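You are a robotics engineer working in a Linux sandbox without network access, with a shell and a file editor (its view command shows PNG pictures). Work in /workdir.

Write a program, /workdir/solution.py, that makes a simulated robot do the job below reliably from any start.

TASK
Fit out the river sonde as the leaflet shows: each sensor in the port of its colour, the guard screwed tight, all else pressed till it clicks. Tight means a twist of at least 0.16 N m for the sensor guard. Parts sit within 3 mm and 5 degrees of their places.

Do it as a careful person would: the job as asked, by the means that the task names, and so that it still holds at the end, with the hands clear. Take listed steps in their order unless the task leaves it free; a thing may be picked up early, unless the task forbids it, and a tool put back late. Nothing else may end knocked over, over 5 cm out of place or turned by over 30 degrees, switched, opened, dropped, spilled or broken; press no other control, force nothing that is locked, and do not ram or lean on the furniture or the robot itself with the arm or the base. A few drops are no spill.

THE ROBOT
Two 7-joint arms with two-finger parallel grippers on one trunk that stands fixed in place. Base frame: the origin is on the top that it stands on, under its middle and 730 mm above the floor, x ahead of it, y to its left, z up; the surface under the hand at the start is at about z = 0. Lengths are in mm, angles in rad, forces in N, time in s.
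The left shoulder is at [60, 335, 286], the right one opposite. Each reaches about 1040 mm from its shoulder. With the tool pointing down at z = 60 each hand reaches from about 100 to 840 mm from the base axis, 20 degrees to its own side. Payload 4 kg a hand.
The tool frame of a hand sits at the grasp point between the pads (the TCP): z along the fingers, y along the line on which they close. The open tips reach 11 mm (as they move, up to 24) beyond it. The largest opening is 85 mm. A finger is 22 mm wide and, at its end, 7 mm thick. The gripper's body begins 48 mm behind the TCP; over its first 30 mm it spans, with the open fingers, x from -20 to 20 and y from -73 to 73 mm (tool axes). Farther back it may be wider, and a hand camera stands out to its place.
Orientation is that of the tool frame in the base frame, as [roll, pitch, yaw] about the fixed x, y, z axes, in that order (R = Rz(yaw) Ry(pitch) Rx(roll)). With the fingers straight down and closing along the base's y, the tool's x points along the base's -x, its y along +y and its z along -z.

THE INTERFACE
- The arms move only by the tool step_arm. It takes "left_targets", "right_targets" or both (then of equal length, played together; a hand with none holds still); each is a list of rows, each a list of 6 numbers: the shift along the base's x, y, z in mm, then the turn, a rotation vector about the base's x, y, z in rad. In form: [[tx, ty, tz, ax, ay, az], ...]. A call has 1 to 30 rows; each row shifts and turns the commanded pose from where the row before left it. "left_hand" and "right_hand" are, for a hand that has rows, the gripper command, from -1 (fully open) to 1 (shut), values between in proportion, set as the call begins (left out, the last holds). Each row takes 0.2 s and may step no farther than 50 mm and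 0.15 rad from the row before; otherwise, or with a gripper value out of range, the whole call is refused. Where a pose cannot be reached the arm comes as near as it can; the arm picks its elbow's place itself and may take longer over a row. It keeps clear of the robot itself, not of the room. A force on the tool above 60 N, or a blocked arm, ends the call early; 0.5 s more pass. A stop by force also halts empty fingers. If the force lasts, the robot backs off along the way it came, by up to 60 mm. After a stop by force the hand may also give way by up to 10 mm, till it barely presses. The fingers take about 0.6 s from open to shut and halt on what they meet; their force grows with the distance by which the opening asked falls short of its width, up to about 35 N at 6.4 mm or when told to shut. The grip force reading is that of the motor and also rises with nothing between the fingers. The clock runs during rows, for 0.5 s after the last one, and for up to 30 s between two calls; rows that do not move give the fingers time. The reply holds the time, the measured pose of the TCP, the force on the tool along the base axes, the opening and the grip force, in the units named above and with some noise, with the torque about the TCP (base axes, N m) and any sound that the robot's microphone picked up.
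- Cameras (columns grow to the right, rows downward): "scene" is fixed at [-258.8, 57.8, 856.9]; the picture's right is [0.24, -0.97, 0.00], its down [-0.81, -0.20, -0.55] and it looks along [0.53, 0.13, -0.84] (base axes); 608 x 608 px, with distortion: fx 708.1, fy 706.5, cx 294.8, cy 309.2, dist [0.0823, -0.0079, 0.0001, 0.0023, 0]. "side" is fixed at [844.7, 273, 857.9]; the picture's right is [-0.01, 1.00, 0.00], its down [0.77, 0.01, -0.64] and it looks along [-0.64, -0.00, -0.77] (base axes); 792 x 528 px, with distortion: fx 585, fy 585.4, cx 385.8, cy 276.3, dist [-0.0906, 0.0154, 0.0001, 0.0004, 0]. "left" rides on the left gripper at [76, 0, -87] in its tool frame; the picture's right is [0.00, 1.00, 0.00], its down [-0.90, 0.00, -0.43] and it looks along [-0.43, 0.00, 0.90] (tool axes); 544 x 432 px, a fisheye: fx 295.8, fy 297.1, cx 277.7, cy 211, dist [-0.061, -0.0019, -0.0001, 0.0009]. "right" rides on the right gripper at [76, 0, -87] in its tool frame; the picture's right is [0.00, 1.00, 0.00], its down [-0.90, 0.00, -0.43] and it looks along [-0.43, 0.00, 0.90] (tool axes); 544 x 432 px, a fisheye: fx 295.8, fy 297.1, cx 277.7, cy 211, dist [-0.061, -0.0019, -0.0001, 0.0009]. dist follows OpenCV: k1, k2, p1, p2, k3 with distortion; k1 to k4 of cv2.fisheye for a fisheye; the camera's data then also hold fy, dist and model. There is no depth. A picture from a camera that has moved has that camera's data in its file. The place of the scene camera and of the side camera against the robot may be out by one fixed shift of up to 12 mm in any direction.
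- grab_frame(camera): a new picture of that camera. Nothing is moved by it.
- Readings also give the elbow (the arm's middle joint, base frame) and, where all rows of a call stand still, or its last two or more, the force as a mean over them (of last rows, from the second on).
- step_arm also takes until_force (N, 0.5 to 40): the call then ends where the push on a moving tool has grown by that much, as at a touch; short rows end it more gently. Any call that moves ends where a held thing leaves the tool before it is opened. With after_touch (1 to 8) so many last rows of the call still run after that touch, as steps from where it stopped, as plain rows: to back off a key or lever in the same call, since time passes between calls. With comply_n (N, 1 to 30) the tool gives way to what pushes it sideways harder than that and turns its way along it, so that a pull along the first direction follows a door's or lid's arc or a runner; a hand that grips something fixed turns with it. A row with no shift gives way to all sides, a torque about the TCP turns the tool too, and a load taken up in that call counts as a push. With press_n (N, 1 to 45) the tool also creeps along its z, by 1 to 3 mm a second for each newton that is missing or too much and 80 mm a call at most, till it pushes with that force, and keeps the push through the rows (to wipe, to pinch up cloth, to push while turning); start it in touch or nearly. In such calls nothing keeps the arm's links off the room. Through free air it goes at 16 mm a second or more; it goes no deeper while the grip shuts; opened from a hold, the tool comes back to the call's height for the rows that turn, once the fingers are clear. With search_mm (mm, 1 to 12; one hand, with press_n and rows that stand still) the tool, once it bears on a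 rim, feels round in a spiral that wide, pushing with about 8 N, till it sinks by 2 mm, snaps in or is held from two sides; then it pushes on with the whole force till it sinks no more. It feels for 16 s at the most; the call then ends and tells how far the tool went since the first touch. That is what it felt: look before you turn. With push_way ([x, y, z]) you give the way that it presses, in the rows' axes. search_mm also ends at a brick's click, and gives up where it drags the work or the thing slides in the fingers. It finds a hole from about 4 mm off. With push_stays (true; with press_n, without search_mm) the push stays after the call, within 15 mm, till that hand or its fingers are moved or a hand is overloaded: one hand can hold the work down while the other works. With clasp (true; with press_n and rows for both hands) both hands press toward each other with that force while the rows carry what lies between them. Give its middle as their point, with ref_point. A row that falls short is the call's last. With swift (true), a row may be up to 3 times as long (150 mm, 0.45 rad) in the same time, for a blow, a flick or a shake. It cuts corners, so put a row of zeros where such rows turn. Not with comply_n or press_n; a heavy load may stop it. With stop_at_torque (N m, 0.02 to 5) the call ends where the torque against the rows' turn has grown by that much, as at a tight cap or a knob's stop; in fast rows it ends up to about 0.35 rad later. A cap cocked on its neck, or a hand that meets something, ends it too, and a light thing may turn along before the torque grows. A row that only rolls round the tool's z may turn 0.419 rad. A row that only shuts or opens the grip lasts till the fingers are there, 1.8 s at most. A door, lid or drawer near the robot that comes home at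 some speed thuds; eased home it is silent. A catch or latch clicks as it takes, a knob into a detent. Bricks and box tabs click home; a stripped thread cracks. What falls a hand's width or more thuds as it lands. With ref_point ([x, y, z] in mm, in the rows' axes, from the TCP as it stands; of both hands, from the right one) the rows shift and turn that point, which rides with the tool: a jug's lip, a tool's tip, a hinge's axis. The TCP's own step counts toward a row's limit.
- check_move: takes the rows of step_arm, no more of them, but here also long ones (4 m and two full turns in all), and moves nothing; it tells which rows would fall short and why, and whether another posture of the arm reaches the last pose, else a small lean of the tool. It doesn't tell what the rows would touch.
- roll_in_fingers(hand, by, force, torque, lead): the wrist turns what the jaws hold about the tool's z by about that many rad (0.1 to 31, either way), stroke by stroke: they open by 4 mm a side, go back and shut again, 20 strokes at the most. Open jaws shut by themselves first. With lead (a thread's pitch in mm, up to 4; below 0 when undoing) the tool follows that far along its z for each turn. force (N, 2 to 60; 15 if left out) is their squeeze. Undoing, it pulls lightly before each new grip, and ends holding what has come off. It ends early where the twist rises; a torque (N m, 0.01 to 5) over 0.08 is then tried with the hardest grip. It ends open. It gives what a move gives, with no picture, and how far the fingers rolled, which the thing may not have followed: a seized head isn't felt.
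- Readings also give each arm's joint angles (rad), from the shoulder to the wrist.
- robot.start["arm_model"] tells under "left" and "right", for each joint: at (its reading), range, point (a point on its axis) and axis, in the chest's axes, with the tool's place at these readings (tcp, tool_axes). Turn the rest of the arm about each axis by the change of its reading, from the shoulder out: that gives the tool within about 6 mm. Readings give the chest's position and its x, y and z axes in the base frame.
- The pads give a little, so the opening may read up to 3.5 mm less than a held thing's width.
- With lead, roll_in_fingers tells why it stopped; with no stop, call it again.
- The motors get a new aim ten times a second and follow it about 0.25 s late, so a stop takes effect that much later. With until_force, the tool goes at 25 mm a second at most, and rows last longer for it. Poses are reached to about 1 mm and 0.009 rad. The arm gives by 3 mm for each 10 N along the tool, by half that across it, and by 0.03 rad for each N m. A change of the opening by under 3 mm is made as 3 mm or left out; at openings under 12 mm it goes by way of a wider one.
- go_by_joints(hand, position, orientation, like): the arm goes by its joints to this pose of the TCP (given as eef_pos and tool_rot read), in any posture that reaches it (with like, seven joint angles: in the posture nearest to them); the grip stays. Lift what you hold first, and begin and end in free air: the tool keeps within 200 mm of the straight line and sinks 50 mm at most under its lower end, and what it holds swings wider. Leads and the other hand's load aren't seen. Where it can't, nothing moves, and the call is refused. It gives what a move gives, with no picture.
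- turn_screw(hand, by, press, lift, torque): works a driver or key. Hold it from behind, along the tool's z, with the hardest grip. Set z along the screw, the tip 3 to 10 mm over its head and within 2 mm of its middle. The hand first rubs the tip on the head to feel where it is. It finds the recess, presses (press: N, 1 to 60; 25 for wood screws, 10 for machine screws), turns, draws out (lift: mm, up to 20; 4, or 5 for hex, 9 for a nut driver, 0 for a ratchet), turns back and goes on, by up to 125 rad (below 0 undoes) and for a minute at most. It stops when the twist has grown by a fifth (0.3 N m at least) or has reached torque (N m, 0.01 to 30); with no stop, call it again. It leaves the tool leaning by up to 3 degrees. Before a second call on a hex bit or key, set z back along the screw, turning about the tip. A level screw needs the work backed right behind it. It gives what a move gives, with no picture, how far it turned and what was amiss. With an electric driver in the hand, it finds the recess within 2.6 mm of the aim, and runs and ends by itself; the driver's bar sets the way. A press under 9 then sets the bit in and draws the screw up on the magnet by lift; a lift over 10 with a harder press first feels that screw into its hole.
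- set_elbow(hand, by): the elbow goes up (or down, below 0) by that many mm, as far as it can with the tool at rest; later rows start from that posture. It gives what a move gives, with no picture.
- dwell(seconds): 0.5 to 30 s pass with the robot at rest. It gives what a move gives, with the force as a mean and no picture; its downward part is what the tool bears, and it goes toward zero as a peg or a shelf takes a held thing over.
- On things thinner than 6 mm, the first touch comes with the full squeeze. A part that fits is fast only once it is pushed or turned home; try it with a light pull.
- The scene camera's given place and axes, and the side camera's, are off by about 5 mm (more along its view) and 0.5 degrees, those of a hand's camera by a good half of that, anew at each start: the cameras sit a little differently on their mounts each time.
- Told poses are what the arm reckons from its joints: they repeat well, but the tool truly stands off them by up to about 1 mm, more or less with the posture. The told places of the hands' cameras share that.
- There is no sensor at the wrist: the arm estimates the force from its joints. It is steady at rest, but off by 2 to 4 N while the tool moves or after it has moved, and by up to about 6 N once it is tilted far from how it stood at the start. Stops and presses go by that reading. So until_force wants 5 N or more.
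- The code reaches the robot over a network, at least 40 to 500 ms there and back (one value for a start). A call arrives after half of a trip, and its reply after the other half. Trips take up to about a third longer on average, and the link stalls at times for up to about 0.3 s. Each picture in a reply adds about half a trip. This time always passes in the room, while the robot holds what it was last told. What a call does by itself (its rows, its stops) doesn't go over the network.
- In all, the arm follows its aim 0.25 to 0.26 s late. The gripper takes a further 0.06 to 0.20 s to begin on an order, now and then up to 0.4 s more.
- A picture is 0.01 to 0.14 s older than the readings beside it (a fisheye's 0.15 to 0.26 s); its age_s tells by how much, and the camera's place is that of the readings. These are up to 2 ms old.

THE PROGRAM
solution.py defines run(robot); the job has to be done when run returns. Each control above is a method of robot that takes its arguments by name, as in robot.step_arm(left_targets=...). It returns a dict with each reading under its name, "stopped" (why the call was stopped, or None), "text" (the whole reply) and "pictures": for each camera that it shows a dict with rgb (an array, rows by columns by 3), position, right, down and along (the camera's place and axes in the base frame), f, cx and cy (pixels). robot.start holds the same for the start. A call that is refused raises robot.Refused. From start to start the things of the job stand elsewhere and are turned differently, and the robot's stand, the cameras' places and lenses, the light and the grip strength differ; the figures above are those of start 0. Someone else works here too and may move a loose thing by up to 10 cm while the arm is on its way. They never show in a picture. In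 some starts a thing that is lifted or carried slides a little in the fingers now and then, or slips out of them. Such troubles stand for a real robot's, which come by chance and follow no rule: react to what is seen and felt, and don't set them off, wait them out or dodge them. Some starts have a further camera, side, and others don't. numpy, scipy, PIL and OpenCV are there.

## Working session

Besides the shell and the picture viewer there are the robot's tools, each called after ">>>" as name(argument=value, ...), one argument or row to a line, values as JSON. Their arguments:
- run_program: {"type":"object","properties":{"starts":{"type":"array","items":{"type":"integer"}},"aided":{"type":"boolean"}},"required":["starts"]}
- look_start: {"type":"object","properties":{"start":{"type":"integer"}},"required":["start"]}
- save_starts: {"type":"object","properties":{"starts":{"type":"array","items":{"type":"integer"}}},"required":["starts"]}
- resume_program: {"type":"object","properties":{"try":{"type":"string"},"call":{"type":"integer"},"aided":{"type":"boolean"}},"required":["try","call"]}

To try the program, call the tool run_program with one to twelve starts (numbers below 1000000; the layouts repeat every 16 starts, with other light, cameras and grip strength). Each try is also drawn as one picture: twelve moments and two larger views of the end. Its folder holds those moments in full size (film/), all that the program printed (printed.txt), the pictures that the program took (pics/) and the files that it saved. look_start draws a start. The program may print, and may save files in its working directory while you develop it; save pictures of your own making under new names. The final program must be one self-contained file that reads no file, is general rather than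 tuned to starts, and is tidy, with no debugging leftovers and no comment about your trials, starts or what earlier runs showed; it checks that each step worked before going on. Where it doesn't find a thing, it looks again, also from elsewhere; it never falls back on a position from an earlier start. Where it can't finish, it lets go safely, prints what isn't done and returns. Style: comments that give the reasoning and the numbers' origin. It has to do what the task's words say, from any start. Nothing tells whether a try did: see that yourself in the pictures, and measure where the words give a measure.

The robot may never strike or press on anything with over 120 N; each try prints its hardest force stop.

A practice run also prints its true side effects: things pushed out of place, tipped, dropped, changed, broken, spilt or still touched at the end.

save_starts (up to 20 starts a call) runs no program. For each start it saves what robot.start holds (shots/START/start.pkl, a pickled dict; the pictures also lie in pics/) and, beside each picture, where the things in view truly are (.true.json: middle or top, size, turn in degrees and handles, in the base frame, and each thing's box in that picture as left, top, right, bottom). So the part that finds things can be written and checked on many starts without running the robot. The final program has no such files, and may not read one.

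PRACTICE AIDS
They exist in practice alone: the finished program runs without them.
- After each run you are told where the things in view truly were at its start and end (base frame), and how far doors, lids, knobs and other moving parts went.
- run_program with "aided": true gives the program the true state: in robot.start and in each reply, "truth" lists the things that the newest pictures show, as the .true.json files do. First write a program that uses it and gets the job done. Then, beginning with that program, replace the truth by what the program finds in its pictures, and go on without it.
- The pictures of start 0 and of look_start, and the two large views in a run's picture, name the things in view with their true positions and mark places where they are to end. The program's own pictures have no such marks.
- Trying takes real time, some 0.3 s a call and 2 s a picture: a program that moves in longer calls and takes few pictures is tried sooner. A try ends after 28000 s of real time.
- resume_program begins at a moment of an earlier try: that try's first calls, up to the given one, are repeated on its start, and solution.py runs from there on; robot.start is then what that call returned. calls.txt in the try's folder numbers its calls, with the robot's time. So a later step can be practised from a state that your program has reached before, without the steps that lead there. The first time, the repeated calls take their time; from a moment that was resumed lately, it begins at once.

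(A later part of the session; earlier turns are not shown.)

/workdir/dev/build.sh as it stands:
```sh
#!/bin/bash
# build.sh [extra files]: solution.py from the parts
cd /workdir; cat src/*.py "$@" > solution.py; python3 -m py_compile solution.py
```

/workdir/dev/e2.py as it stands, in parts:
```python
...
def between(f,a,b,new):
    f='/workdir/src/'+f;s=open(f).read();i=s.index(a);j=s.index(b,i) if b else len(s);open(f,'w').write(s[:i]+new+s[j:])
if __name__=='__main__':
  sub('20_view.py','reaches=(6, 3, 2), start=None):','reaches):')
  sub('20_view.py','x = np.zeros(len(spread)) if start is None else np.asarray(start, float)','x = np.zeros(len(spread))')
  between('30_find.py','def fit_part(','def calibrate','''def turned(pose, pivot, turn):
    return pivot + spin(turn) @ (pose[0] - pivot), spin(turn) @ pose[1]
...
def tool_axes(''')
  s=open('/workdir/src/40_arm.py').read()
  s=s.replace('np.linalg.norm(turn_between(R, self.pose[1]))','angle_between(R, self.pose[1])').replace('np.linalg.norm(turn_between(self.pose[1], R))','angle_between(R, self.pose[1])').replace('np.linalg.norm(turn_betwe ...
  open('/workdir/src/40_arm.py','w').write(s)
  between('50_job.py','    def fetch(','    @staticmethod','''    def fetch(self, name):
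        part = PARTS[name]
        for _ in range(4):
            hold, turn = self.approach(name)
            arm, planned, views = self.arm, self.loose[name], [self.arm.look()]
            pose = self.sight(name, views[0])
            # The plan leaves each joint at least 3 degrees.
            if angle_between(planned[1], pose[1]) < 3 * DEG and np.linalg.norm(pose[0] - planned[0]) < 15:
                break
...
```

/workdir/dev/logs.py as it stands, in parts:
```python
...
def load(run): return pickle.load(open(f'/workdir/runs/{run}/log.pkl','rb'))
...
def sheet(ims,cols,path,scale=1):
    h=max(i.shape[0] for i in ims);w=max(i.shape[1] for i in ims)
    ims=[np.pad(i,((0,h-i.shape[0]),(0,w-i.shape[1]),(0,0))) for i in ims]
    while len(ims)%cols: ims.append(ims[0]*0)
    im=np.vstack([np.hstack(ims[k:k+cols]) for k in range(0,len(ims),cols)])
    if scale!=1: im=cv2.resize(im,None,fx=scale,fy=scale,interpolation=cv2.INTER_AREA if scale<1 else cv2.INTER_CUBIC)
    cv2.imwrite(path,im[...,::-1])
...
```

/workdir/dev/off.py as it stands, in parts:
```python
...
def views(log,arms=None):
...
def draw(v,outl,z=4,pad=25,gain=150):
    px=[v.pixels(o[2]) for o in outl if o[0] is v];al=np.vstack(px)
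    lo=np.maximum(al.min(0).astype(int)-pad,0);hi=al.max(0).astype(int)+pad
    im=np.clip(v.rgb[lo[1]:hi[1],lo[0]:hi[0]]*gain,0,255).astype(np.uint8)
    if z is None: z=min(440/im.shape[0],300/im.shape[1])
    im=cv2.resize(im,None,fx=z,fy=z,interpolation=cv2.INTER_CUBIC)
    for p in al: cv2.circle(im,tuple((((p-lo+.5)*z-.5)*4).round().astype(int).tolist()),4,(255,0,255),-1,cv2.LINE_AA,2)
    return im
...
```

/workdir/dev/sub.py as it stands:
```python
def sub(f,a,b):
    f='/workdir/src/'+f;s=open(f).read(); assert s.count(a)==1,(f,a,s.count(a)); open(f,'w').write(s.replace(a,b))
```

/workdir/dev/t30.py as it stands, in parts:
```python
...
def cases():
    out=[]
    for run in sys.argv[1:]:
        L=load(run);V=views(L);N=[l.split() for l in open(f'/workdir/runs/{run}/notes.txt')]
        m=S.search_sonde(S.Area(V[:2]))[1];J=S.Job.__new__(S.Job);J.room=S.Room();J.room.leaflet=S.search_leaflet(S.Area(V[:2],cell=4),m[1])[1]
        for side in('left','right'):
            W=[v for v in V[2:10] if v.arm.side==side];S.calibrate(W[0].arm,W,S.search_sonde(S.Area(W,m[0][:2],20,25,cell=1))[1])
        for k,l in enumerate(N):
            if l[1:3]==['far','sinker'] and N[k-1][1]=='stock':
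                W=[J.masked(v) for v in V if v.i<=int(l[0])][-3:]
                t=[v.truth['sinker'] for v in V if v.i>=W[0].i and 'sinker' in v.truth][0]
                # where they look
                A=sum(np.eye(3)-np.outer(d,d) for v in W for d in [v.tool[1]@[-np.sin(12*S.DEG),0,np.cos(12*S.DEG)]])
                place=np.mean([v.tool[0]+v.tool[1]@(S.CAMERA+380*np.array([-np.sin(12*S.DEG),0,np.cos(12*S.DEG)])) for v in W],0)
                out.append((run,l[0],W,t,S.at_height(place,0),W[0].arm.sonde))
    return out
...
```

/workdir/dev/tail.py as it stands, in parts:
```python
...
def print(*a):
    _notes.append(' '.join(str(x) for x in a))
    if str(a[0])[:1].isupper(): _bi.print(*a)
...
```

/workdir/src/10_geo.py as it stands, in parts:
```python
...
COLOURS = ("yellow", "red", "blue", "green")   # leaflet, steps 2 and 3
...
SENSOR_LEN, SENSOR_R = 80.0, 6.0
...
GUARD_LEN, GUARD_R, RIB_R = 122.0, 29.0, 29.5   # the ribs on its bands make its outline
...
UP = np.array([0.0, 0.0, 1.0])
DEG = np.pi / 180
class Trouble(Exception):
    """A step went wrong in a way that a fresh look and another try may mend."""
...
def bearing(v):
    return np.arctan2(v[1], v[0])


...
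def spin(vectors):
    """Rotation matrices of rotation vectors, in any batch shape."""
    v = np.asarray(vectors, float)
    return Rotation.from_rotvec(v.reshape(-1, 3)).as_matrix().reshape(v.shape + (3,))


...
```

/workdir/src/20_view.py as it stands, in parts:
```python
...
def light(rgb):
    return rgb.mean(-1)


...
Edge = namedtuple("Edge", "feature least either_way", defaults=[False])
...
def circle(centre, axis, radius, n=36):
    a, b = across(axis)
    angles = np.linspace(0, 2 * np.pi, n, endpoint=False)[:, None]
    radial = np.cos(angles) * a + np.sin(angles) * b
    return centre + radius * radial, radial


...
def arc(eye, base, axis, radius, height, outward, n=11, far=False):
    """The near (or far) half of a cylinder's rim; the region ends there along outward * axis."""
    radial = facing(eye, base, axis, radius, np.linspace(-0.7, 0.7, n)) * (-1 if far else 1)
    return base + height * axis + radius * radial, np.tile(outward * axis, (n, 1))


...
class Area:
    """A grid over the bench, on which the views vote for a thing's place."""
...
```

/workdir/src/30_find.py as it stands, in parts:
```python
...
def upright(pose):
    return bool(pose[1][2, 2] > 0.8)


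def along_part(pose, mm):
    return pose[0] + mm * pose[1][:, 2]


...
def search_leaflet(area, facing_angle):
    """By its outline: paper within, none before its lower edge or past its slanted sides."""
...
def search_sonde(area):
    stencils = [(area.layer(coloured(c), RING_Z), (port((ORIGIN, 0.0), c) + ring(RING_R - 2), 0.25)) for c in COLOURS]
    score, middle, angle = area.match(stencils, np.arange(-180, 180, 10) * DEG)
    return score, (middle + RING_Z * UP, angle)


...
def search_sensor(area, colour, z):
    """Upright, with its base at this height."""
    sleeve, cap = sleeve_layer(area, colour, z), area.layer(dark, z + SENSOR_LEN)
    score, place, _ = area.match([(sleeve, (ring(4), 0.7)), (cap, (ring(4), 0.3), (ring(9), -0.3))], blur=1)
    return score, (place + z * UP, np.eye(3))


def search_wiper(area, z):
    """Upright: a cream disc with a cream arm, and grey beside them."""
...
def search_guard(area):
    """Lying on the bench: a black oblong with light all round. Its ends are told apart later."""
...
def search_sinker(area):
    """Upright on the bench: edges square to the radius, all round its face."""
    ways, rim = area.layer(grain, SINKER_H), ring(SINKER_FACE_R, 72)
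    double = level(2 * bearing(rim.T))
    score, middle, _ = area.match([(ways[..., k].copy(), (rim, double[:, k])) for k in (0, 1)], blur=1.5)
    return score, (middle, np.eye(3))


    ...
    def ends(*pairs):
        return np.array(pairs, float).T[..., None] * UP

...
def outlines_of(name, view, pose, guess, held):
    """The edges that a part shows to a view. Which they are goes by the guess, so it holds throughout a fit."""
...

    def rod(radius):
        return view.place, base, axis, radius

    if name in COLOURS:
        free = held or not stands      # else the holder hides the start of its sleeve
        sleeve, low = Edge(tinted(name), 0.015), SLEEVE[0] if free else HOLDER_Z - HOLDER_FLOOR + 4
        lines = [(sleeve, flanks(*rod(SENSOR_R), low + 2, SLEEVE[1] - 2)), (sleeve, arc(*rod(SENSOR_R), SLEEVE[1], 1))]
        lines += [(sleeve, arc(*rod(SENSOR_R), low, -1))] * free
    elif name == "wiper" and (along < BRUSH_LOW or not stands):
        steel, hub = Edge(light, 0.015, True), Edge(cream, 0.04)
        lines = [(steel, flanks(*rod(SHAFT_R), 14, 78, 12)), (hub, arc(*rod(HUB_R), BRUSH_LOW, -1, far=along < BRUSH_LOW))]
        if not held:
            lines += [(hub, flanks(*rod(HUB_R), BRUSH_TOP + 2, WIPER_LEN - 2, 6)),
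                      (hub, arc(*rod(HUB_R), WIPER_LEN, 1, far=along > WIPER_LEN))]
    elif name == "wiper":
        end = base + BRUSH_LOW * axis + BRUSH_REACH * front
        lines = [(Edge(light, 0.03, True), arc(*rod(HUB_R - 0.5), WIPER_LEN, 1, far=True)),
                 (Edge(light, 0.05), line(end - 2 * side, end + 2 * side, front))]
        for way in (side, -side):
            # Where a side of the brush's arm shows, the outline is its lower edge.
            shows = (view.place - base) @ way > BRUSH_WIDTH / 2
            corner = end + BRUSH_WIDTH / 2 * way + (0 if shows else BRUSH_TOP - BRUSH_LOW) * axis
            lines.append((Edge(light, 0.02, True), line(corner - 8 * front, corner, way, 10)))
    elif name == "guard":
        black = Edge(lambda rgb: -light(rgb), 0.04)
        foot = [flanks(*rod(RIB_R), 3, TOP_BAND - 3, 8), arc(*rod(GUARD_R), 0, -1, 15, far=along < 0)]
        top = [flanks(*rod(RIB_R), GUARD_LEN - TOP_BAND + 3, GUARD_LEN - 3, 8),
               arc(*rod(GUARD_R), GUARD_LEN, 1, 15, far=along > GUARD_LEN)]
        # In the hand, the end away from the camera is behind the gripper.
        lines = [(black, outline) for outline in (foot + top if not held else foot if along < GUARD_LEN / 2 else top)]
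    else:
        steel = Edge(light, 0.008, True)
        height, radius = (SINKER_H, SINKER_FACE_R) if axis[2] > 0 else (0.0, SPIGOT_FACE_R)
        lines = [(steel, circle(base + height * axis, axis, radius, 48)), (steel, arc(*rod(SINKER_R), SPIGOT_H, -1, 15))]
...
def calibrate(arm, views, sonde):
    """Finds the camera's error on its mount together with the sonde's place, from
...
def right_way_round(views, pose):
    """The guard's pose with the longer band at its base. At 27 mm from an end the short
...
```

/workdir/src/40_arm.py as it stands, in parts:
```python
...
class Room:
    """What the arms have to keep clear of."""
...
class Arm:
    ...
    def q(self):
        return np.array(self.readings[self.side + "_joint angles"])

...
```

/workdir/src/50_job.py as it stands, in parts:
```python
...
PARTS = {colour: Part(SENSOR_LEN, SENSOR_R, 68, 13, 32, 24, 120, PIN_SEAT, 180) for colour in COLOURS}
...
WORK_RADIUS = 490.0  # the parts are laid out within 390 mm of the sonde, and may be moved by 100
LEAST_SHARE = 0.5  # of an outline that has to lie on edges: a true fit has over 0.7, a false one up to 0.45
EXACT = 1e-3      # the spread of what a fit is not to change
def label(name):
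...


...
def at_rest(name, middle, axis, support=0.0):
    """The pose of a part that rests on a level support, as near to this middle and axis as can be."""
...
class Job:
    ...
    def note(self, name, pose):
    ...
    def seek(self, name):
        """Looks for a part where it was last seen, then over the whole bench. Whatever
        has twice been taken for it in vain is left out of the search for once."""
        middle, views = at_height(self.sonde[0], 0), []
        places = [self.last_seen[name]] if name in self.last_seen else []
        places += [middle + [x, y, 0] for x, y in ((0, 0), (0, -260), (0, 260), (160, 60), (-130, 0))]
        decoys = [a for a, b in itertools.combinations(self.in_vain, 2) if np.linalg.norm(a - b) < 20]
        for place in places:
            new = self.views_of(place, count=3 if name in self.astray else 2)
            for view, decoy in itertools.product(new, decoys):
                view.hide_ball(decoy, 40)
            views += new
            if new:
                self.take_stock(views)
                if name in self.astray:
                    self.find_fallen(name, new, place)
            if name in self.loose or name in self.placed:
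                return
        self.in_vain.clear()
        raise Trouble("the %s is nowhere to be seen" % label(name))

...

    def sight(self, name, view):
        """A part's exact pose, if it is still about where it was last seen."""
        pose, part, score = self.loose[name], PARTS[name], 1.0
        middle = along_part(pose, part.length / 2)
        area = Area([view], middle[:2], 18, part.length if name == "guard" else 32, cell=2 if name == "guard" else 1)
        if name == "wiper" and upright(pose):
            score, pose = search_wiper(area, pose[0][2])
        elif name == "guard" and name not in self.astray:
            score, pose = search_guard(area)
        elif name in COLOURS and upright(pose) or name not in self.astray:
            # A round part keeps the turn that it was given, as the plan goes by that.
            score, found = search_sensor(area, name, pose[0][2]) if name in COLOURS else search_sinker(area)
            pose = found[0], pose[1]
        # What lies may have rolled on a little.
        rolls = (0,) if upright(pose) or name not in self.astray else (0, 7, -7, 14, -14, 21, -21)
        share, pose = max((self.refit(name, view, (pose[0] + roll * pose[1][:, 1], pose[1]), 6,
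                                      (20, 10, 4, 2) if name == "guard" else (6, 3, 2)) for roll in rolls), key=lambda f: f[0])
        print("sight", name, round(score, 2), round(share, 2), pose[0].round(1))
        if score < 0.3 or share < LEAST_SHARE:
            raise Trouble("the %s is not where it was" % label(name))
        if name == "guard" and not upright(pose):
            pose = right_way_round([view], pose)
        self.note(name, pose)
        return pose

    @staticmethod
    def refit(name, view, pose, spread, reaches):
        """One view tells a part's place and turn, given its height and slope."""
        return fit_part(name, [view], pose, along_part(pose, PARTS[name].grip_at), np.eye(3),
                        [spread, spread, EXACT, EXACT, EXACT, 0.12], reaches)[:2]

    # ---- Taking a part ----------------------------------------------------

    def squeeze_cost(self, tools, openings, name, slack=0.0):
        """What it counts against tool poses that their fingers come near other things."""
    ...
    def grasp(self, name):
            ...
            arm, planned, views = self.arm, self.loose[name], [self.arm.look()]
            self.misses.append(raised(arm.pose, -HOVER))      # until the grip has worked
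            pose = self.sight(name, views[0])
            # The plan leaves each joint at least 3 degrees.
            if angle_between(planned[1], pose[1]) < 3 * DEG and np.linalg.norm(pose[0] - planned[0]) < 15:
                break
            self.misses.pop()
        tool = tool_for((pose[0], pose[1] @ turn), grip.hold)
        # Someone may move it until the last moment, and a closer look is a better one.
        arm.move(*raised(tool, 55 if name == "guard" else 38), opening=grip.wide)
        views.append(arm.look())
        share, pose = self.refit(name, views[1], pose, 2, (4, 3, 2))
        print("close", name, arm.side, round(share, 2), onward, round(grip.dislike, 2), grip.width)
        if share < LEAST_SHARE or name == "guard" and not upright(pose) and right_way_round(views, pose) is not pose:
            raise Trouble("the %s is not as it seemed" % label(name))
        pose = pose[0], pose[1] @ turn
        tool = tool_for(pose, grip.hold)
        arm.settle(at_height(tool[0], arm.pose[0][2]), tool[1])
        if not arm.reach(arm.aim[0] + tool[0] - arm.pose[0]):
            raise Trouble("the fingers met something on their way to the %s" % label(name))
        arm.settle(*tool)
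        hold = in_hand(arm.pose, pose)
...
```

View /workdir/dev/o.png

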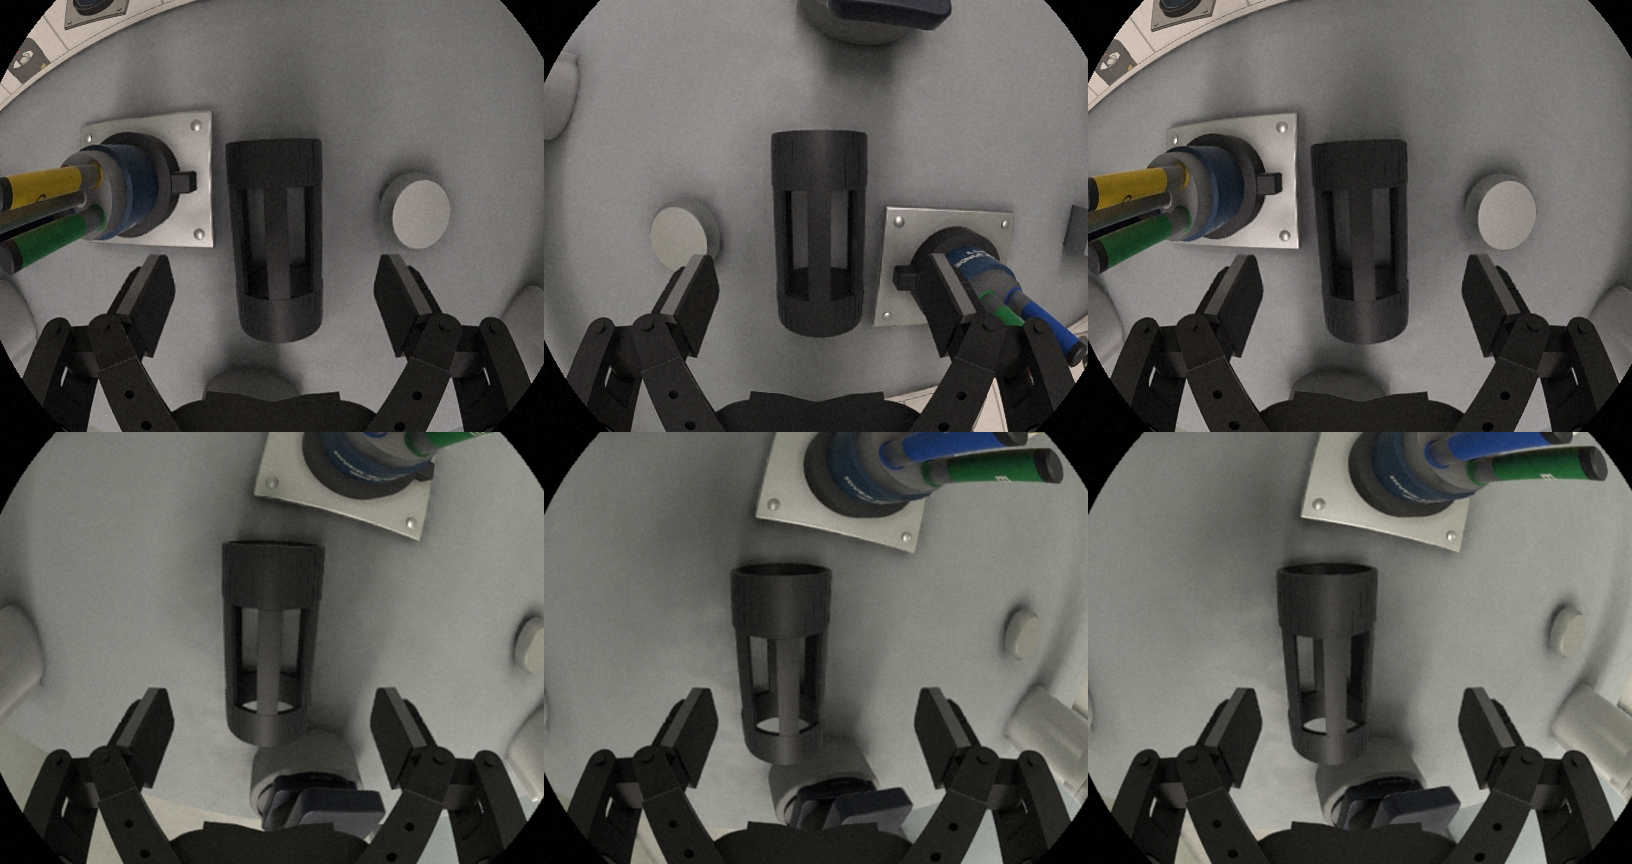

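```bash
cd /workdir/dev && cat >> off.py <<'E'
def prepared(run):
    "log, calibrated views, a job with the room"
    L=load(run);V=views(L)
    m=S.search_sonde(S.Area(V[:2]))[1];J=S.Job.__new__(S.Job);J.room=S.Room();J.room.leaflet=S.search_leaflet(S.Area(V[:2],cell=4),m[1])[1]
    for side in('left','right'):
        W=[v for v in V[2:10] if v.arm.side==side];S.calibrate(W[0].arm,W,S.search_sonde(S.Area(W,m[0][:2],20,25,cell=1))[1])
    J.sonde=W[0].arm.sonde
    return L,V,J
E
cat > v4.py <<'E'
from off import *
ims=[]
for run,ids,mid in (('025_start53',(241,246,447),(184,-26)),('025_start63',(197,212,418),(135,59))):
    L,V,J=prepared(run)
    for v in V:
        if v.i in ids:
            s,p=S.search_guard(S.Area([v],mid,18,122,2));sh,q=S.Job.refit('guard',v,p,6,(20,10,4,2))
            print(v.i,round(s,2),p[0],S.bearing(p[1][:,2])/S.DEG,sh,q[0],S.bearing(q[1][:,2])/S.DEG)
            ims+=[draw(v,S.outlines_of('guard',v,x,p,False),None) for x in (p,q)]
sheet(ims,6,'o.png')
E
python3 v4.py
```

```text
241 0.8 [115.33 -32.38  29.  ] 6.000000000000001 0.9838709677419355 [122.85 -28.44  29.01] 2.4218056186956476
246 0.74 [131.33 -28.38  29.  ] 6.000000000000001 0.3548387096774194 [124.68 -29.33  29.  ] 7.886338735177909
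447 0.73 [131.33 -28.38  29.  ] 6.000000000000001 0.3064516129032258 [124.47 -28.87  29.  ] 7.4972935150638245
197 0.64 [91.33 48.32 29.  ] 11.999999999999998 0.25806451612903225 [96.49 53.63 29.  ] 4.905706023184345
212 0.62 [93.33 50.32 29.  ] 11.999999999999998 0.3387096774193548 [98.76 55.66 29.  ] 0.3791930053365271
418 0.61 [85.33 48.32 29.  ] 11.999999999999998 0.25806451612903225 [97.09 52.27 29.  ] 7.4313358477018685
```

View /workdir/dev/o.png

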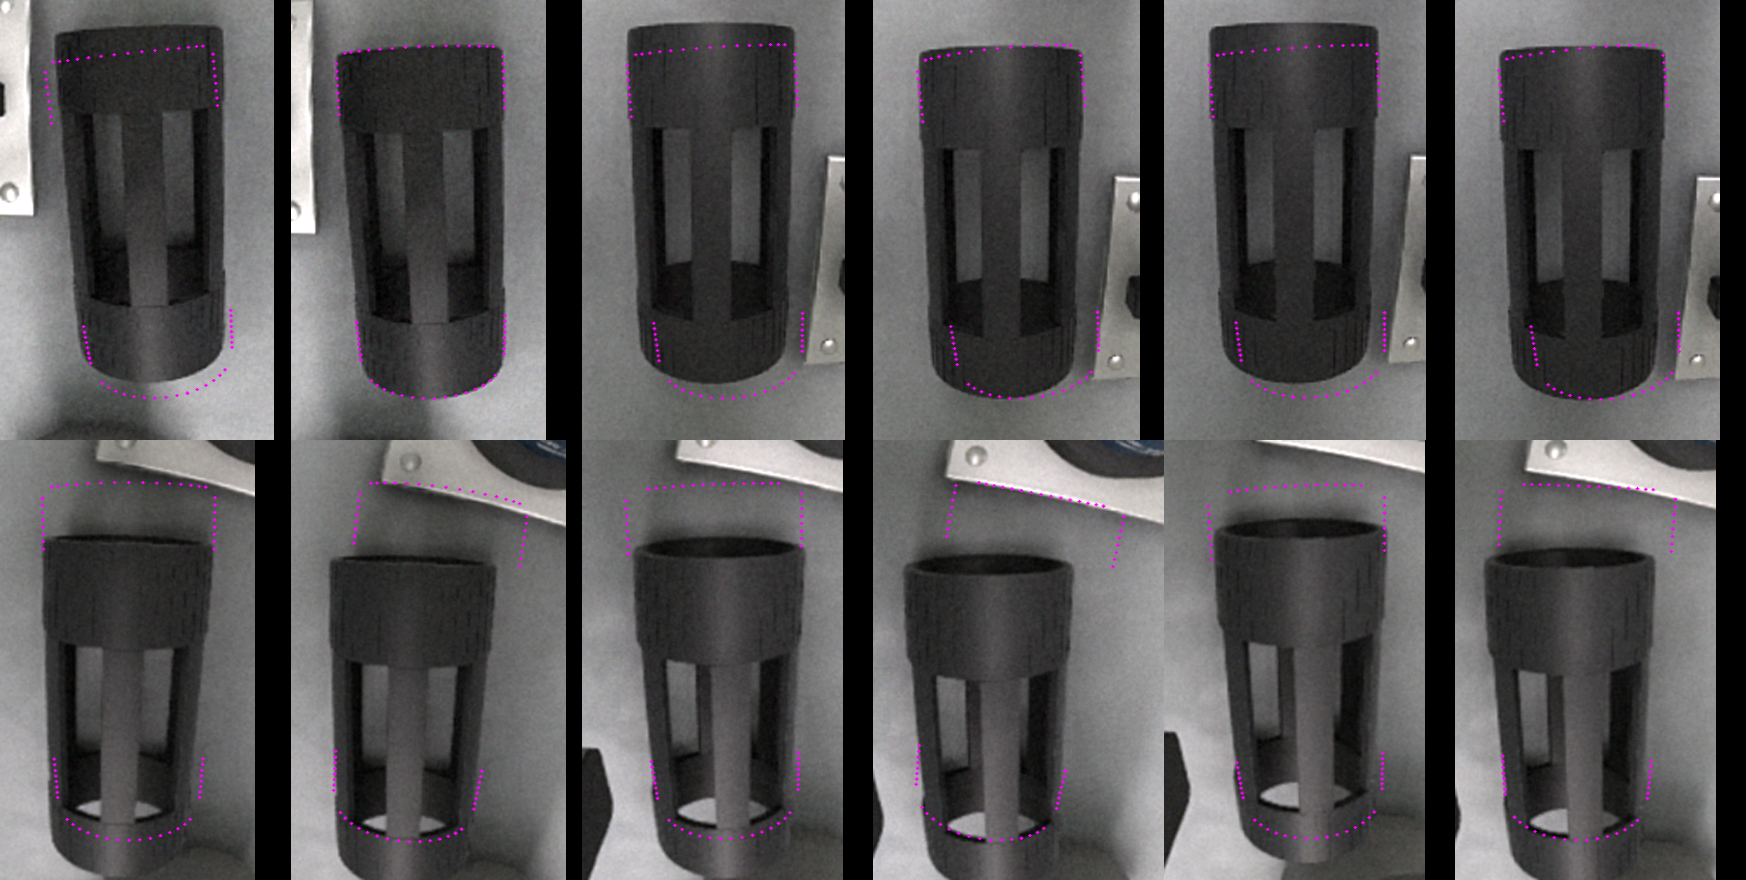

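```bash
cd /workdir/dev && cat > marg.py <<'E'
import glob,sys,collections,numpy as np
D=collections.defaultdict(list)
for p in sys.argv[1:]:
  for f in glob.glob(f'/workdir/runs/{p}_*/notes.txt'):
    run=f.split('/')[-2]
    for l in open(f):
        w=l.split()
        if len(w)<4: continue
        if w[1]=='sight': D['sight score '+w[2]].append((float(w[3]),run,w[0]));D['sight share '+w[2]].append((float(w[4]),run,w[0]))
        if w[1]=='close': D['close '+w[2]].append((float(w[4]),run,w[0]))
        if w[1]=='hold': D['hold '+w[2]].append((float(w[3]),run,w[0]))
        if w[1]=='guard': D['guard'].append((float(w[2]),run,w[0]))
        if w[1]=='stock' and int(w[0])<55: D['stock '+w[2]].append((float(w[3]),run,w[0]))
for k in sorted(D):
    v=sorted(D[k]);print(k,len(v),'med',v[len(v)//2][0],' '.join(f'{a}@{b[1:3]}/{b[9:]}:{c}' for a,b,c in v[:5]))
E
python3 marg.py 017 022 025
```

```text
close blue 27 med 0.9 0.77@17/42:114 0.79@25/58:125 0.82@22/35:417 0.85@22/50:108 0.87@17/49:105
close green 29 med 0.87 0.69@22/30:132 0.72@17/47:140 0.72@25/63:139 0.77@25/52:143 0.82@17/48:128
close guard 26 med 0.98 0.63@17/45:216 0.66@25/60:206 0.68@22/50:303 0.76@17/47:209 0.77@25/59:217
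close red 28 med 0.92 0.79@25/53:80 0.87@17/42:79 0.87@17/49:81 0.87@25/52:84 0.87@25/56:86
close sinker 35 med 0.89 0.4@17/44:250 0.4@17/48:326 0.43@17/48:300 0.6@17/48:275 0.71@17/46:247
close wiper 27 med 0.9 0.64@25/57:171 0.72@25/55:166 0.74@17/45:180 0.79@22/35:472 0.82@25/52:170
close yellow 32 med 0.97 0.82@17/40:53 0.92@22/48:53 0.92@25/56:54 0.95@17/46:52 0.95@17/48:53
guard 26 med 0.56 0.44@17/45:253 0.44@25/61:249 0.48@22/35:561 0.5@17/40:256 0.5@17/41:226
hold blue 27 med 0.78 0.68@17/45:124 0.69@25/59:120 0.7@25/52:125 0.72@22/30:114 0.72@25/53:123
hold green 27 med 0.74 0.45@22/30:142 0.48@22/50:245 0.5@25/55:148 0.5@25/62:153 0.54@17/46:147
hold guard 30 med 1.0 0.69@17/51:276 0.7@17/51:256 0.7@17/51:267 0.72@17/51:285 0.83@17/45:228
hold red 27 med 0.84 0.62@17/45:92 0.62@25/59:92 0.64@22/50:90 0.69@25/60:94 0.7@17/44:93
hold sinker 28 med 0.82 0.43@17/48:343 0.43@17/48:353 0.45@17/48:361 0.46@17/48:334 0.62@17/47:294
hold wiper 35 med 0.85 0.64@25/58:213 0.68@22/35:482 0.68@22/35:490 0.68@25/56:208 0.71@17/42:230
hold yellow 29 med 0.82 0.64@25/59:61 0.72@22/35:377 0.73@17/50:62 0.73@25/56:64 0.74@25/61:64
sight score blue 27 med 0.83 0.55@25/58:122 0.61@17/42:111 0.77@25/53:107 0.79@17/45:108 0.81@25/56:116
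sight score green 31 med 0.72 0.39@25/53:145 0.39@25/53:166 0.43@25/63:136 0.44@17/47:137 0.56@25/61:147
sight score guard 77 med 0.7 0.02@25/53:346 0.11@25/62:200 0.24@22/30:186 0.3@25/63:240 0.35@22/35:505
sight score red 28 med 0.83 0.55@25/53:77 0.64@25/58:87 0.65@17/42:76 0.77@25/56:83 0.79@17/40:83
sight score sinker 35 med 0.73 0.51@17/43:254 0.6@17/40:313 0.6@17/44:277 0.6@17/48:245 0.62@17/46:244
sight score wiper 35 med 0.67 0.6@25/55:163 0.61@22/30:158 0.62@22/50:263 0.63@17/47:168 0.63@25/55:159
sight score yellow 34 med 0.89 0.65@25/56:51 0.74@17/40:50 0.8@25/54:50 0.81@17/42:50 0.82@25/58:50
sight share blue 27 med 0.87 0.67@25/58:122 0.72@17/42:111 0.82@22/48:116 0.82@25/55:105 0.82@25/59:107
sight share green 31 med 0.87 0.22@22/50:193 0.49@25/53:145 0.69@25/52:140 0.69@25/53:166 0.72@25/63:136
sight share guard 77 med 0.76 0.0@25/53:346 0.06@22/35:505 0.06@25/53:227 0.06@25/63:262 0.1@25/63:318
sight share red 28 med 0.92 0.77@17/42:76 0.77@25/53:77 0.85@17/48:81 0.85@22/48:90 0.87@17/43:74
sight share sinker 35 med 0.92 0.38@17/48:323 0.41@17/48:297 0.62@17/48:272 0.75@17/43:254 0.75@25/52:251
sight share wiper 35 med 0.92 0.79@25/60:164 0.82@17/40:179 0.82@17/49:155 0.85@17/41:156 0.85@17/45:173
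sight share yellow 34 med 0.95 0.18@22/35:194 0.36@22/35:252 0.79@25/56:51 0.87@17/40:50 0.9@17/48:50
stock guard 16 med 0.52 0.44@22/50:45 0.47@22/35:45 0.48@22/30:45 0.48@25/62:45 0.49@25/59:44
stock holder 12 med 0.88 0.76@25/60:45 0.77@25/53:46 0.77@25/62:45 0.83@25/54:46 0.83@25/57:45
stock sinker 16 med 0.7 0.55@25/61:44 0.57@25/55:44 0.59@22/50:45 0.61@25/52:44 0.61@25/60:45
```

```bash
cd /workdir/dev && cat > v5.py <<'E'
from off import *
ims=[];raw=[]
for run,i,name,b in (('025_start53',145,'green',(207.3,408.9,7)),('025_start53',166,'green',(207.7,408.9,7)),('025_start63',136,'green',(330.3,310.9,7)),('025_start53',77,'red',(201,370,7))):
    L,V,J=prepared(run)
    for v in V:
        if v.i==i:
            p=(np.array(b),np.eye(3));raw.append(v.raw)
            ims+=[draw(v,S.outlines_of(name,v,p,p,False),None)]
sheet(raw+ims,4,'o.png',0.8)
E
python3 v5.py
```

```text
(no output)
```

View /workdir/dev/o.png

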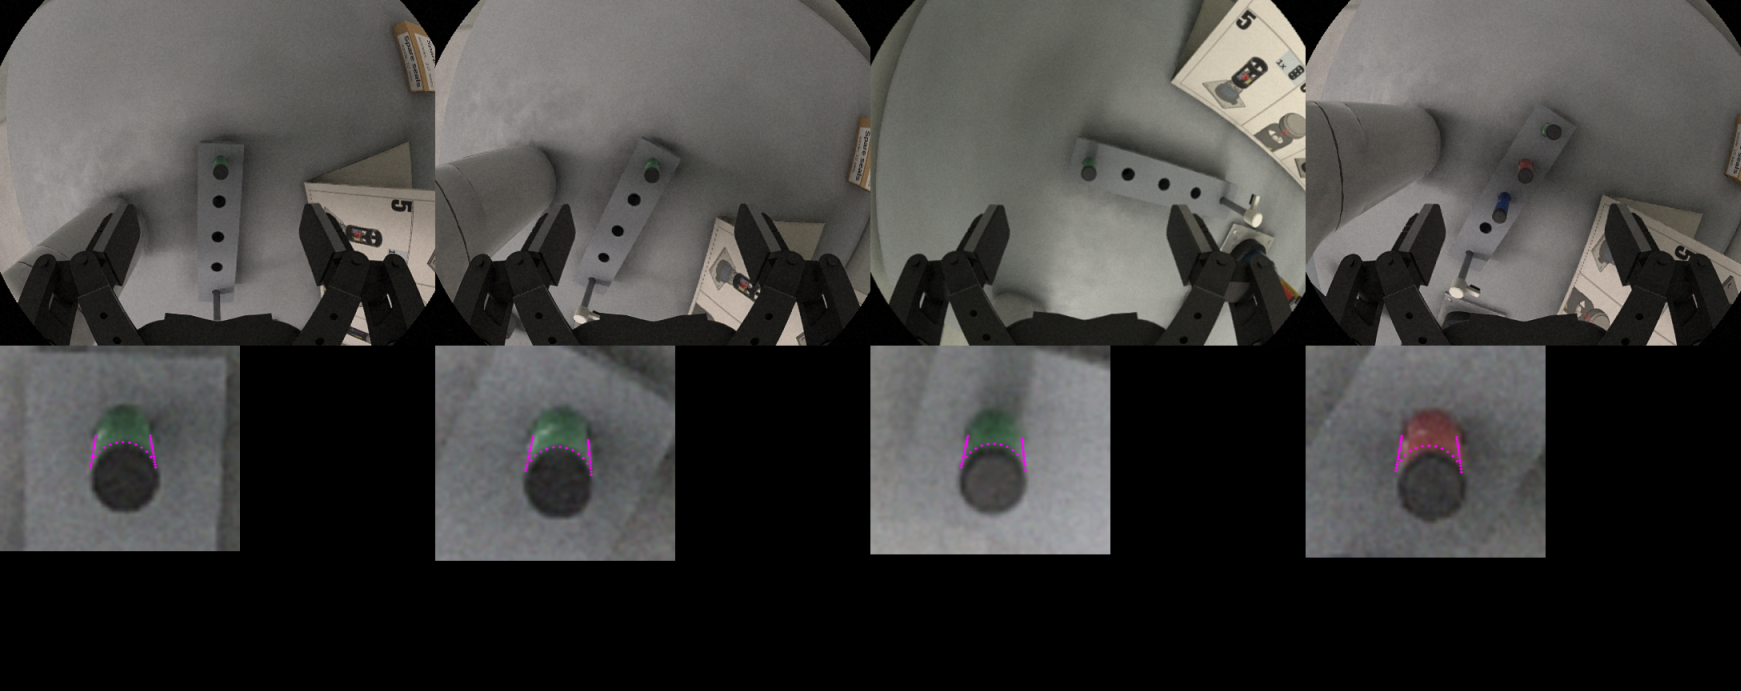

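```bash
cd /workdir/dev && python3 - <<'E'
from sub import sub
from e2 import between
sub('30_find.py','''    def rod(radius):
        return view.place, base, axis, radius

''','''    def rod(radius):
        return view.place, base, axis, radius

    # Capped, or the bright plate's edge would outdo that of a black thing beside it.
    black = Edge(lambda rgb: -np.minimum(light(rgb), 0.85), 0.03)
''')
sub('30_find.py','''        black = Edge(lambda rgb: -light(rgb), 0.04)
''','')
sub('30_find.py','''        lines += [(sleeve, arc(*rod(SENSOR_R), low, -1))] * free
''','''        lines.append((sleeve, arc(*rod(SENSOR_R), low, -1)) if free else (black, arc(*rod(SENSOR_R), SENSOR_LEN, 1, 22, far=True)))
''')
between('50_job.py','''    def sight(self''','''    @staticmethod
    def refit''','''    def sight(self, name, view):
        """A part's exact pose, if it is still about where it was last seen."""
        pose, part = self.loose[name], PARTS[name]
        middle = along_part(pose, part.length / 2)
        area = Area([view], middle[:2], 18, part.length if name == "guard" else 32, cell=2 if name == "guard" else 1)
        if name == "wiper" and upright(pose):
            guesses = [search_wiper(area, pose[0][2])[1]]
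        elif name == "guard" and name not in self.astray:
            # From one side only, its shadow and its windows blur where it ends.
            base, axes = search_guard(area)[1]
            guesses = [pose] + [(base + shift * axes[:, 2], axes) for shift in (0, 9, -9, 18, -18)]
        elif name in COLOURS and upright(pose) or name not in self.astray:
            # A round part keeps the turn that it was given, as the plan goes by that.
            found = search_sensor(area, name, pose[0][2]) if name in COLOURS else search_sinker(area)
            guesses = [(found[1][0], pose[1]), pose]
        else:
            # What lies may have rolled on a little.
            guesses = [(pose[0] + roll * pose[1][:, 1], pose[1]) for roll in (0, 7, -7, 14, -14, 21, -21)]
        share, pose = max((self.refit(name, view, guess, 6, (14, 8, 4, 2) if name == "guard" else (6, 3, 2)) for guess in guesses),
                          key=lambda f: f[0])
        print("sight", name, 1, round(share, 2), pose[0].round(1))
        if share < LEAST_SHARE:
            raise Trouble("the %s is not where it was" % label(name))
        if name == "guard" and not upright(pose):
            pose = right_way_round([view], pose)
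        self.note(name, pose)
        return pose

''')
E
../dev/build.sh; cat > t31.py <<'E'
"replays sight on recorded hover views"
from off import *
import sys,re
def one(run):
    try: L,V,J=prepared(run)
    except Exception as e: return []
    N=[l.replace('[',' ').replace(']',' ').split() for l in open(f'/workdir/runs/{run}/notes.txt')];by={v.i:v for v in V};out=[]
    g=np.random.default_rng(1);J.placed=[];J.astray=set();J.loose={};J.last_seen={};msg=[];S.print=lambda *a:msg.append(a)
    for k,l in enumerate(N):
        if l[1]=='sight' and l[2] in sys.argv[1].split(',') and (l[2]!='guard' or float(l[3])>.55) and abs(float(l[7])-{'guard':29,'sinker':0}.get(l[2],7))<.1:
            v=by[int(l[0])];n=l[2];b=np.array(l[5:8],float)
            if n=='guard':
                c=v.tool[0];s,p=S.search_guard(S.Area([v],c[:2],25,122,2))
            else: p=(b,np.eye(3))
            r=[]
            for _ in range(2):
                J.loose[n]=(p[0]+np.r_[g.uniform(-7,7,2),0],p[1])
                try: q=J.sight(n,v)
                except S.Trouble: pass
                r.append((msg[-1][3],round(float(np.linalg.norm(msg[-1][4]-b)),1)))
            out.append((min(x[0] for x in r),f'{run} {l[0]} {n} old {l[4]} new {[(float(a),b) for a,b in r]}'))
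    return out
if __name__=='__main__':
    from multiprocessing import Pool
    runs=[f.split('/')[-2] for p in sys.argv[2:] for f in sorted(glob.glob(f'/workdir/runs/{p}_*/notes.txt'))]
    with Pool(2) as p: R=sorted(sum(p.map(one,runs,1),[]))
    print(len(R),'median',R[len(R)//2][0]);print('\n'.join(r[1] for r in R[:14]))
E
export OMP_NUM_THREADS=1; time python3 t31.py guard 025 017;  time python3 t31.py green,red,blue,yellow 025
```

```text
50 median 0.98
025_start53 246 guard old 0.35 new [(0.34, 0.1), (0.35, 0.1)]
025_start53 447 guard old 0.31 new [(0.68, 4.7), (0.34, 0.1)]
017_start45 213 guard old 0.52 new [(0.52, 0.7), (0.55, 0.5)]
025_start63 212 guard old 0.4 new [(0.71, 25.9), (0.71, 25.9)]
025_start53 442 guard old 0.98 new [(0.73, 2.9), (0.98, 0.1)]
025_start63 418 guard old 0.32 new [(0.73, 27.7), (0.73, 27.7)]
025_start63 404 guard old 0.18 new [(0.74, 24.2), (0.74, 24.2)]
017_start43 191 guard old 0.18 new [(0.77, 31.6), (0.77, 31.6)]
017_start46 190 guard old 0.37 new [(0.77, 13.8), (0.77, 13.8)]
017_start47 193 guard old 0.27 new [(0.77, 26.0), (0.77, 26.0)]
017_start47 202 guard old 0.26 new [(0.77, 25.9), (0.77, 25.9)]
017_start51 209 guard old 0.13 new [(0.77, 19.3), (0.77, 19.2)]
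025_start63 197 guard old 0.23 new [(0.79, 24.4), (0.79, 24.4)]
025_start59 194 guard old 0.23 new [(0.81, 19.6), (0.81, 19.6)]
49 median 0.93
025_start53 145 green old 0.49 new [(0.75, 0.3), (0.75, 0.3)]
025_start59 134 green old 0.87 new [(0.79, 0.9), (0.79, 0.9)]
025_start52 140 green old 0.69 new [(0.8, 0.3), (0.8, 0.3)]
025_start53 166 green old 0.69 new [(0.8, 0.2), (0.82, 0.2)]
025_start59 107 blue old 0.82 new [(0.8, 0.7), (0.82, 0.6)]
025_start61 48 yellow old 0.95 new [(0.8, 0.2), (0.8, 0.2)]
025_start58 122 blue old 0.67 new [(0.82, 0.5), (0.82, 0.5)]
025_start63 136 green old 0.72 new [(0.82, 0.2), (0.82, 0.2)]
025_start53 77 red old 0.77 new [(0.84, 0.1), (0.84, 0.1)]
025_start59 48 yellow old 0.95 new [(0.84, 0.5), (0.84, 0.5)]
025_start61 147 green old 0.82 new [(0.85, 0.5), (0.87, 0.5)]
025_start63 111 blue old 0.85 new [(0.87, 0.5), (0.85, 0.5)]
025_start54 135 green old 0.82 new [(0.89, 0.1), (0.89, 0.2)]
025_start56 154 green old 0.85 new [(0.89, 0.2), (0.89, 0.2)]
real	1m32.238s
user	2m53.470s
sys	0m2.430s

real	0m31.178s
user	0m59.547s
sys	0m0.786s
```

```bash
cd /workdir/dev && python3 - <<'E'
from sub import sub
sub('50_job.py','''            base, axes = search_guard(area)[1]
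            guesses = [pose] + [(base + shift * axes[:, 2], axes) for shift in (0, 9, -9, 18, -18)]
''','''            pose = search_guard(area)[1]
            guesses = [at_rest(name, along_part(pose, GUARD_LEN / 2 + shift), spin(UP * turn * DEG) @ pose[1][:, 2])
                       for shift in (0, 9, -9, 18, -18) for turn in (0, 4, -4)]
''')
E
../dev/build.sh; export OMP_NUM_THREADS=1; time python3 t31.py guard 025 017 022
```

```text
57 median 0.98
022_start30 203 guard old 0.89 new [(0.71, 0.3), (0.73, 0.3)]
025_start63 212 guard old 0.4 new [(0.71, 25.9), (0.71, 25.9)]
017_start45 213 guard old 0.52 new [(0.74, 0.6), (0.73, 0.6)]
025_start63 418 guard old 0.32 new [(0.73, 27.7), (0.73, 27.7)]
025_start63 404 guard old 0.18 new [(0.74, 24.2), (0.74, 24.2)]
017_start43 191 guard old 0.18 new [(0.77, 31.6), (0.77, 31.6)]
017_start46 190 guard old 0.37 new [(0.77, 13.8), (0.77, 13.8)]
017_start47 193 guard old 0.27 new [(0.77, 26.0), (0.77, 26.0)]
017_start47 202 guard old 0.26 new [(0.77, 25.9), (0.77, 25.9)]
017_start51 209 guard old 0.13 new [(0.77, 19.3), (0.77, 19.3)]
025_start63 197 guard old 0.23 new [(0.79, 24.4), (0.79, 24.4)]
025_start59 194 guard old 0.23 new [(0.81, 19.6), (0.81, 19.6)]
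022_start48 210 guard old 0.89 new [(0.84, 0.0), (0.84, 0.0)]
022_start30 208 guard old 0.85 new [(0.87, 0.0), (0.87, 0.0)]
real	3m20.709s
user	6m27.775s
sys	0m2.054s
```

```bash
cd /workdir/dev && python3 - <<'E'
from sub import sub
sub('50_job.py','''LEAST_SHARE = 0.5  # of an outline that has to lie on edges: a true fit has over 0.7, a false one up to 0.45''',
'''LEAST_SHARE = 0.6  # of an outline that has to lie on edges: a true fit has over 0.7, a false one up to 0.5''')
sub('50_job.py','''        if share < LEAST_SHARE or name == "guard" and''','''        if share < 0.75 * LEAST_SHARE or name == "guard" and''')
sub('50_job.py','''        # Someone may move it until the last moment, and a closer look is a better one.''','''        # Someone may move it until the last moment, and a closer look is a better one, though the fingers hide more.''')
sub('50_job.py','''        has twice been taken for it in vain is left out of the search for once."""''','''        has twice been taken for it in vain is left out of every other search."""''')
sub('50_job.py','''        decoys = [a for a, b in itertools.combinations(self.in_vain, 2) if np.linalg.norm(a - b) < 20]
''','''        decoys = [a for a, b in itertools.combinations(self.in_vain, 2)
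                  if np.linalg.norm(a - b) < 20 and len(self.in_vain) % 2 == 0]
''')
E
cat k5.py; cat k3.py
```

```text
from k3 import *
name=sys.argv[1];ims=[]
for n in map(int,sys.argv[2:]):
    job,F=setup(n,name);job.note(name,fallen(job,name,np.random.default_rng(n)));pose=job.loose[name];ims.append(picture(job,name))
    st=dict(finger=0,hover=0,rate=0,ok=0);why=[]
    for g in S.moving_grips(name,pose):
        t=S.tool_for(pose,g.hold)
        if not np.isfinite(job.squeeze_cost([t],(g.wide,g.width),name,0)[0]): st['finger']+=1
        elif not np.isfinite(job.squeeze_cost([S.raised(t,80)],[85],name)[0]): st['hover']+=1
        elif not any(np.isfinite(a.rate([[S.raised(t,80),t,S.raised(t,120)]],ignore=(name,))[0][0]) for a in job.arms):
            st['rate']+=1;B=np.c_[t[0]+S.HAND_BALLS[:,:3]@t[1].T];d=job.room.distance(B,(name,))-S.HAND_BALLS[:,3];why.append((int(d.argmin()),int(d.min())))
        else: st['ok']+=1
    print(n,st,why[:12])
sheet(ims,6,'o.png')
"""Planning alone for one fallen part; draws the cases that fail."""
import kin,sys,numpy as np,cv2
from kin import S,LAY,Fake,fallen
from logs import sheet
def setup(n,name):
    L=LAY[n%16];F=Fake(S,n%16);job=S.Job(F);S.print=lambda *a:0
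    job.room.leaflet,job.room.bench=L['leaflet'],(L['sonde'][0],S.level(L['sonde'][1]));job.note_sonde(L['sonde'])
    for a in job.arms: a.sonde=L['sonde']
    job.holder=L['holder'];job.room.things['holder']=S.Body(*L['holder'],S.HOLDER_HALF,0,37)
    order=list(S.PARTS)
    for k,p in enumerate(['green','red','blue','yellow','wiper']): job.note(p,(S.slot(L['holder'],k),np.eye(3)))
    job.note('guard',L['guard']);job.note('sinker',L['sinker'])
    for p in order[:order.index(name)]: job.placed.append(p);job.note(p,job.seat(job.arm,p,0))
    job.astray.add(name);return job,F
def plan(job,name):
    pose=job.loose[name];turns=S.spin(np.arange(0,360,15)[:,None]*S.DEG*S.UP)
    for d in(True,False):
        w=sum((job.takings(a,name,[(pose[0],pose[1]@t) for t in turns],d) for a in job.arms),[])
        if w: return 'D' if d else 'E' if min(w,key=lambda x:x[0])[2].width==80 else 'A'
    return '-'
def picture(job,name):
    x,y=np.meshgrid(np.arange(600,-100,-2.5),np.arange(450,-300,-2.5),indexing='ij');im=np.full(x.shape+(3,),255,np.uint8)
    for z,c in((6,200),(30,150),(80,90)): im[job.room.distance(np.stack([x,y,0*x+z],-1),(name,'bench'))<0]=c
    px=lambda p:(int((450-p[1])/2.5),int((600-p[0])/2.5));p=job.loose[name];P=S.PARTS[name]
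    cv2.line(im,px(p[0]),px(S.along_part(p,P.length)),(255,0,0),max(2,int(P.radius*.8)));cv2.circle(im,px(p[0]),2,(0,0,255),-1)
    for s in(335,-335): cv2.circle(im,px((60,s)),20,(0,0,0),-1)
    return im
def one(a):
    n,name=a;job,F=setup(n,name);job.note(name,fallen(job,name,np.random.default_rng(n)));r=plan(job,name)
    return r,picture(job,name) if r=='-' else None
if __name__=='__main__':
    from multiprocessing import Pool
    ims=[]
    for name in sys.argv[2:]:
        with Pool(2) as p: R=p.map(one,[(n,name) for n in range(int(sys.argv[1]))])
        s=''.join(r for r,_ in R);print(name,s,{c:s.count(c) for c in 'DAE-'});ims+=[i for _,i in R if i is not None][:12]
    sheet(ims[:24],6,'o.png')
```

```bash
cd /workdir/dev && cat > v6.py <<'E'
from off import *
B=np.array([[0,y,z,20] for y in(-53,-26,0,26,53) for z in(-45,-75)]+[[0,y,-106,34] for y in(-14,14)]+[[0,0,-140,44],[83,0,-97,23],[55,25,-160,26],[55,-25,-160,26]],float)
ims=[]
for s,cam,side in((0,'side','right'),(0,'scene','right'),(0,'side','left'),(2,'scene','right'),(5,'scene','right'),(7,'scene','right')):
    st=pickle.load(open(f'/workdir/shots/{s}/start.pkl','rb'))
    if cam not in st['pictures']: continue
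    p=st['pictures'][cam];R=Rot.from_euler('xyz',st[side+'_tool_rot']).as_matrix();C=np.array(st[side+'_eef_pos'])+B[:,:3]@R.T
    A=np.array([p['right'],p['down'],p['along']]);q=(C-p['position'])@A.T
    uv=cv2.projectPoints(q,np.zeros(3),np.zeros(3),np.array([[p['f'],0,p['cx']],[0,p['fy'],p['cy']],[0,0,1]]),np.array(p['dist']))[0][:,0]
    c=uv.mean(0).astype(int);im=np.pad(p['rgb'],((150,150),(150,150),(0,0)))[c[1]+20:c[1]+280,c[0]+20:c[0]+280]
    if im.shape[:2]!=(260,260): continue
    im=cv2.resize((255*(im/255)**.6).astype(np.uint8),None,fx=2.3,fy=2.3,interpolation=cv2.INTER_CUBIC)
    for u,d,r in zip(uv,q[:,2],B[:,3]): cv2.circle(im,tuple(((u-c+130)*2.3).astype(int).tolist()),int(r/d*p['f']*2.3),(255,0,255),1,cv2.LINE_AA)
    ims.append(im)
sheet(ims,3,'o.png')
E
python3 v6.py
```

```text
(no output)
```

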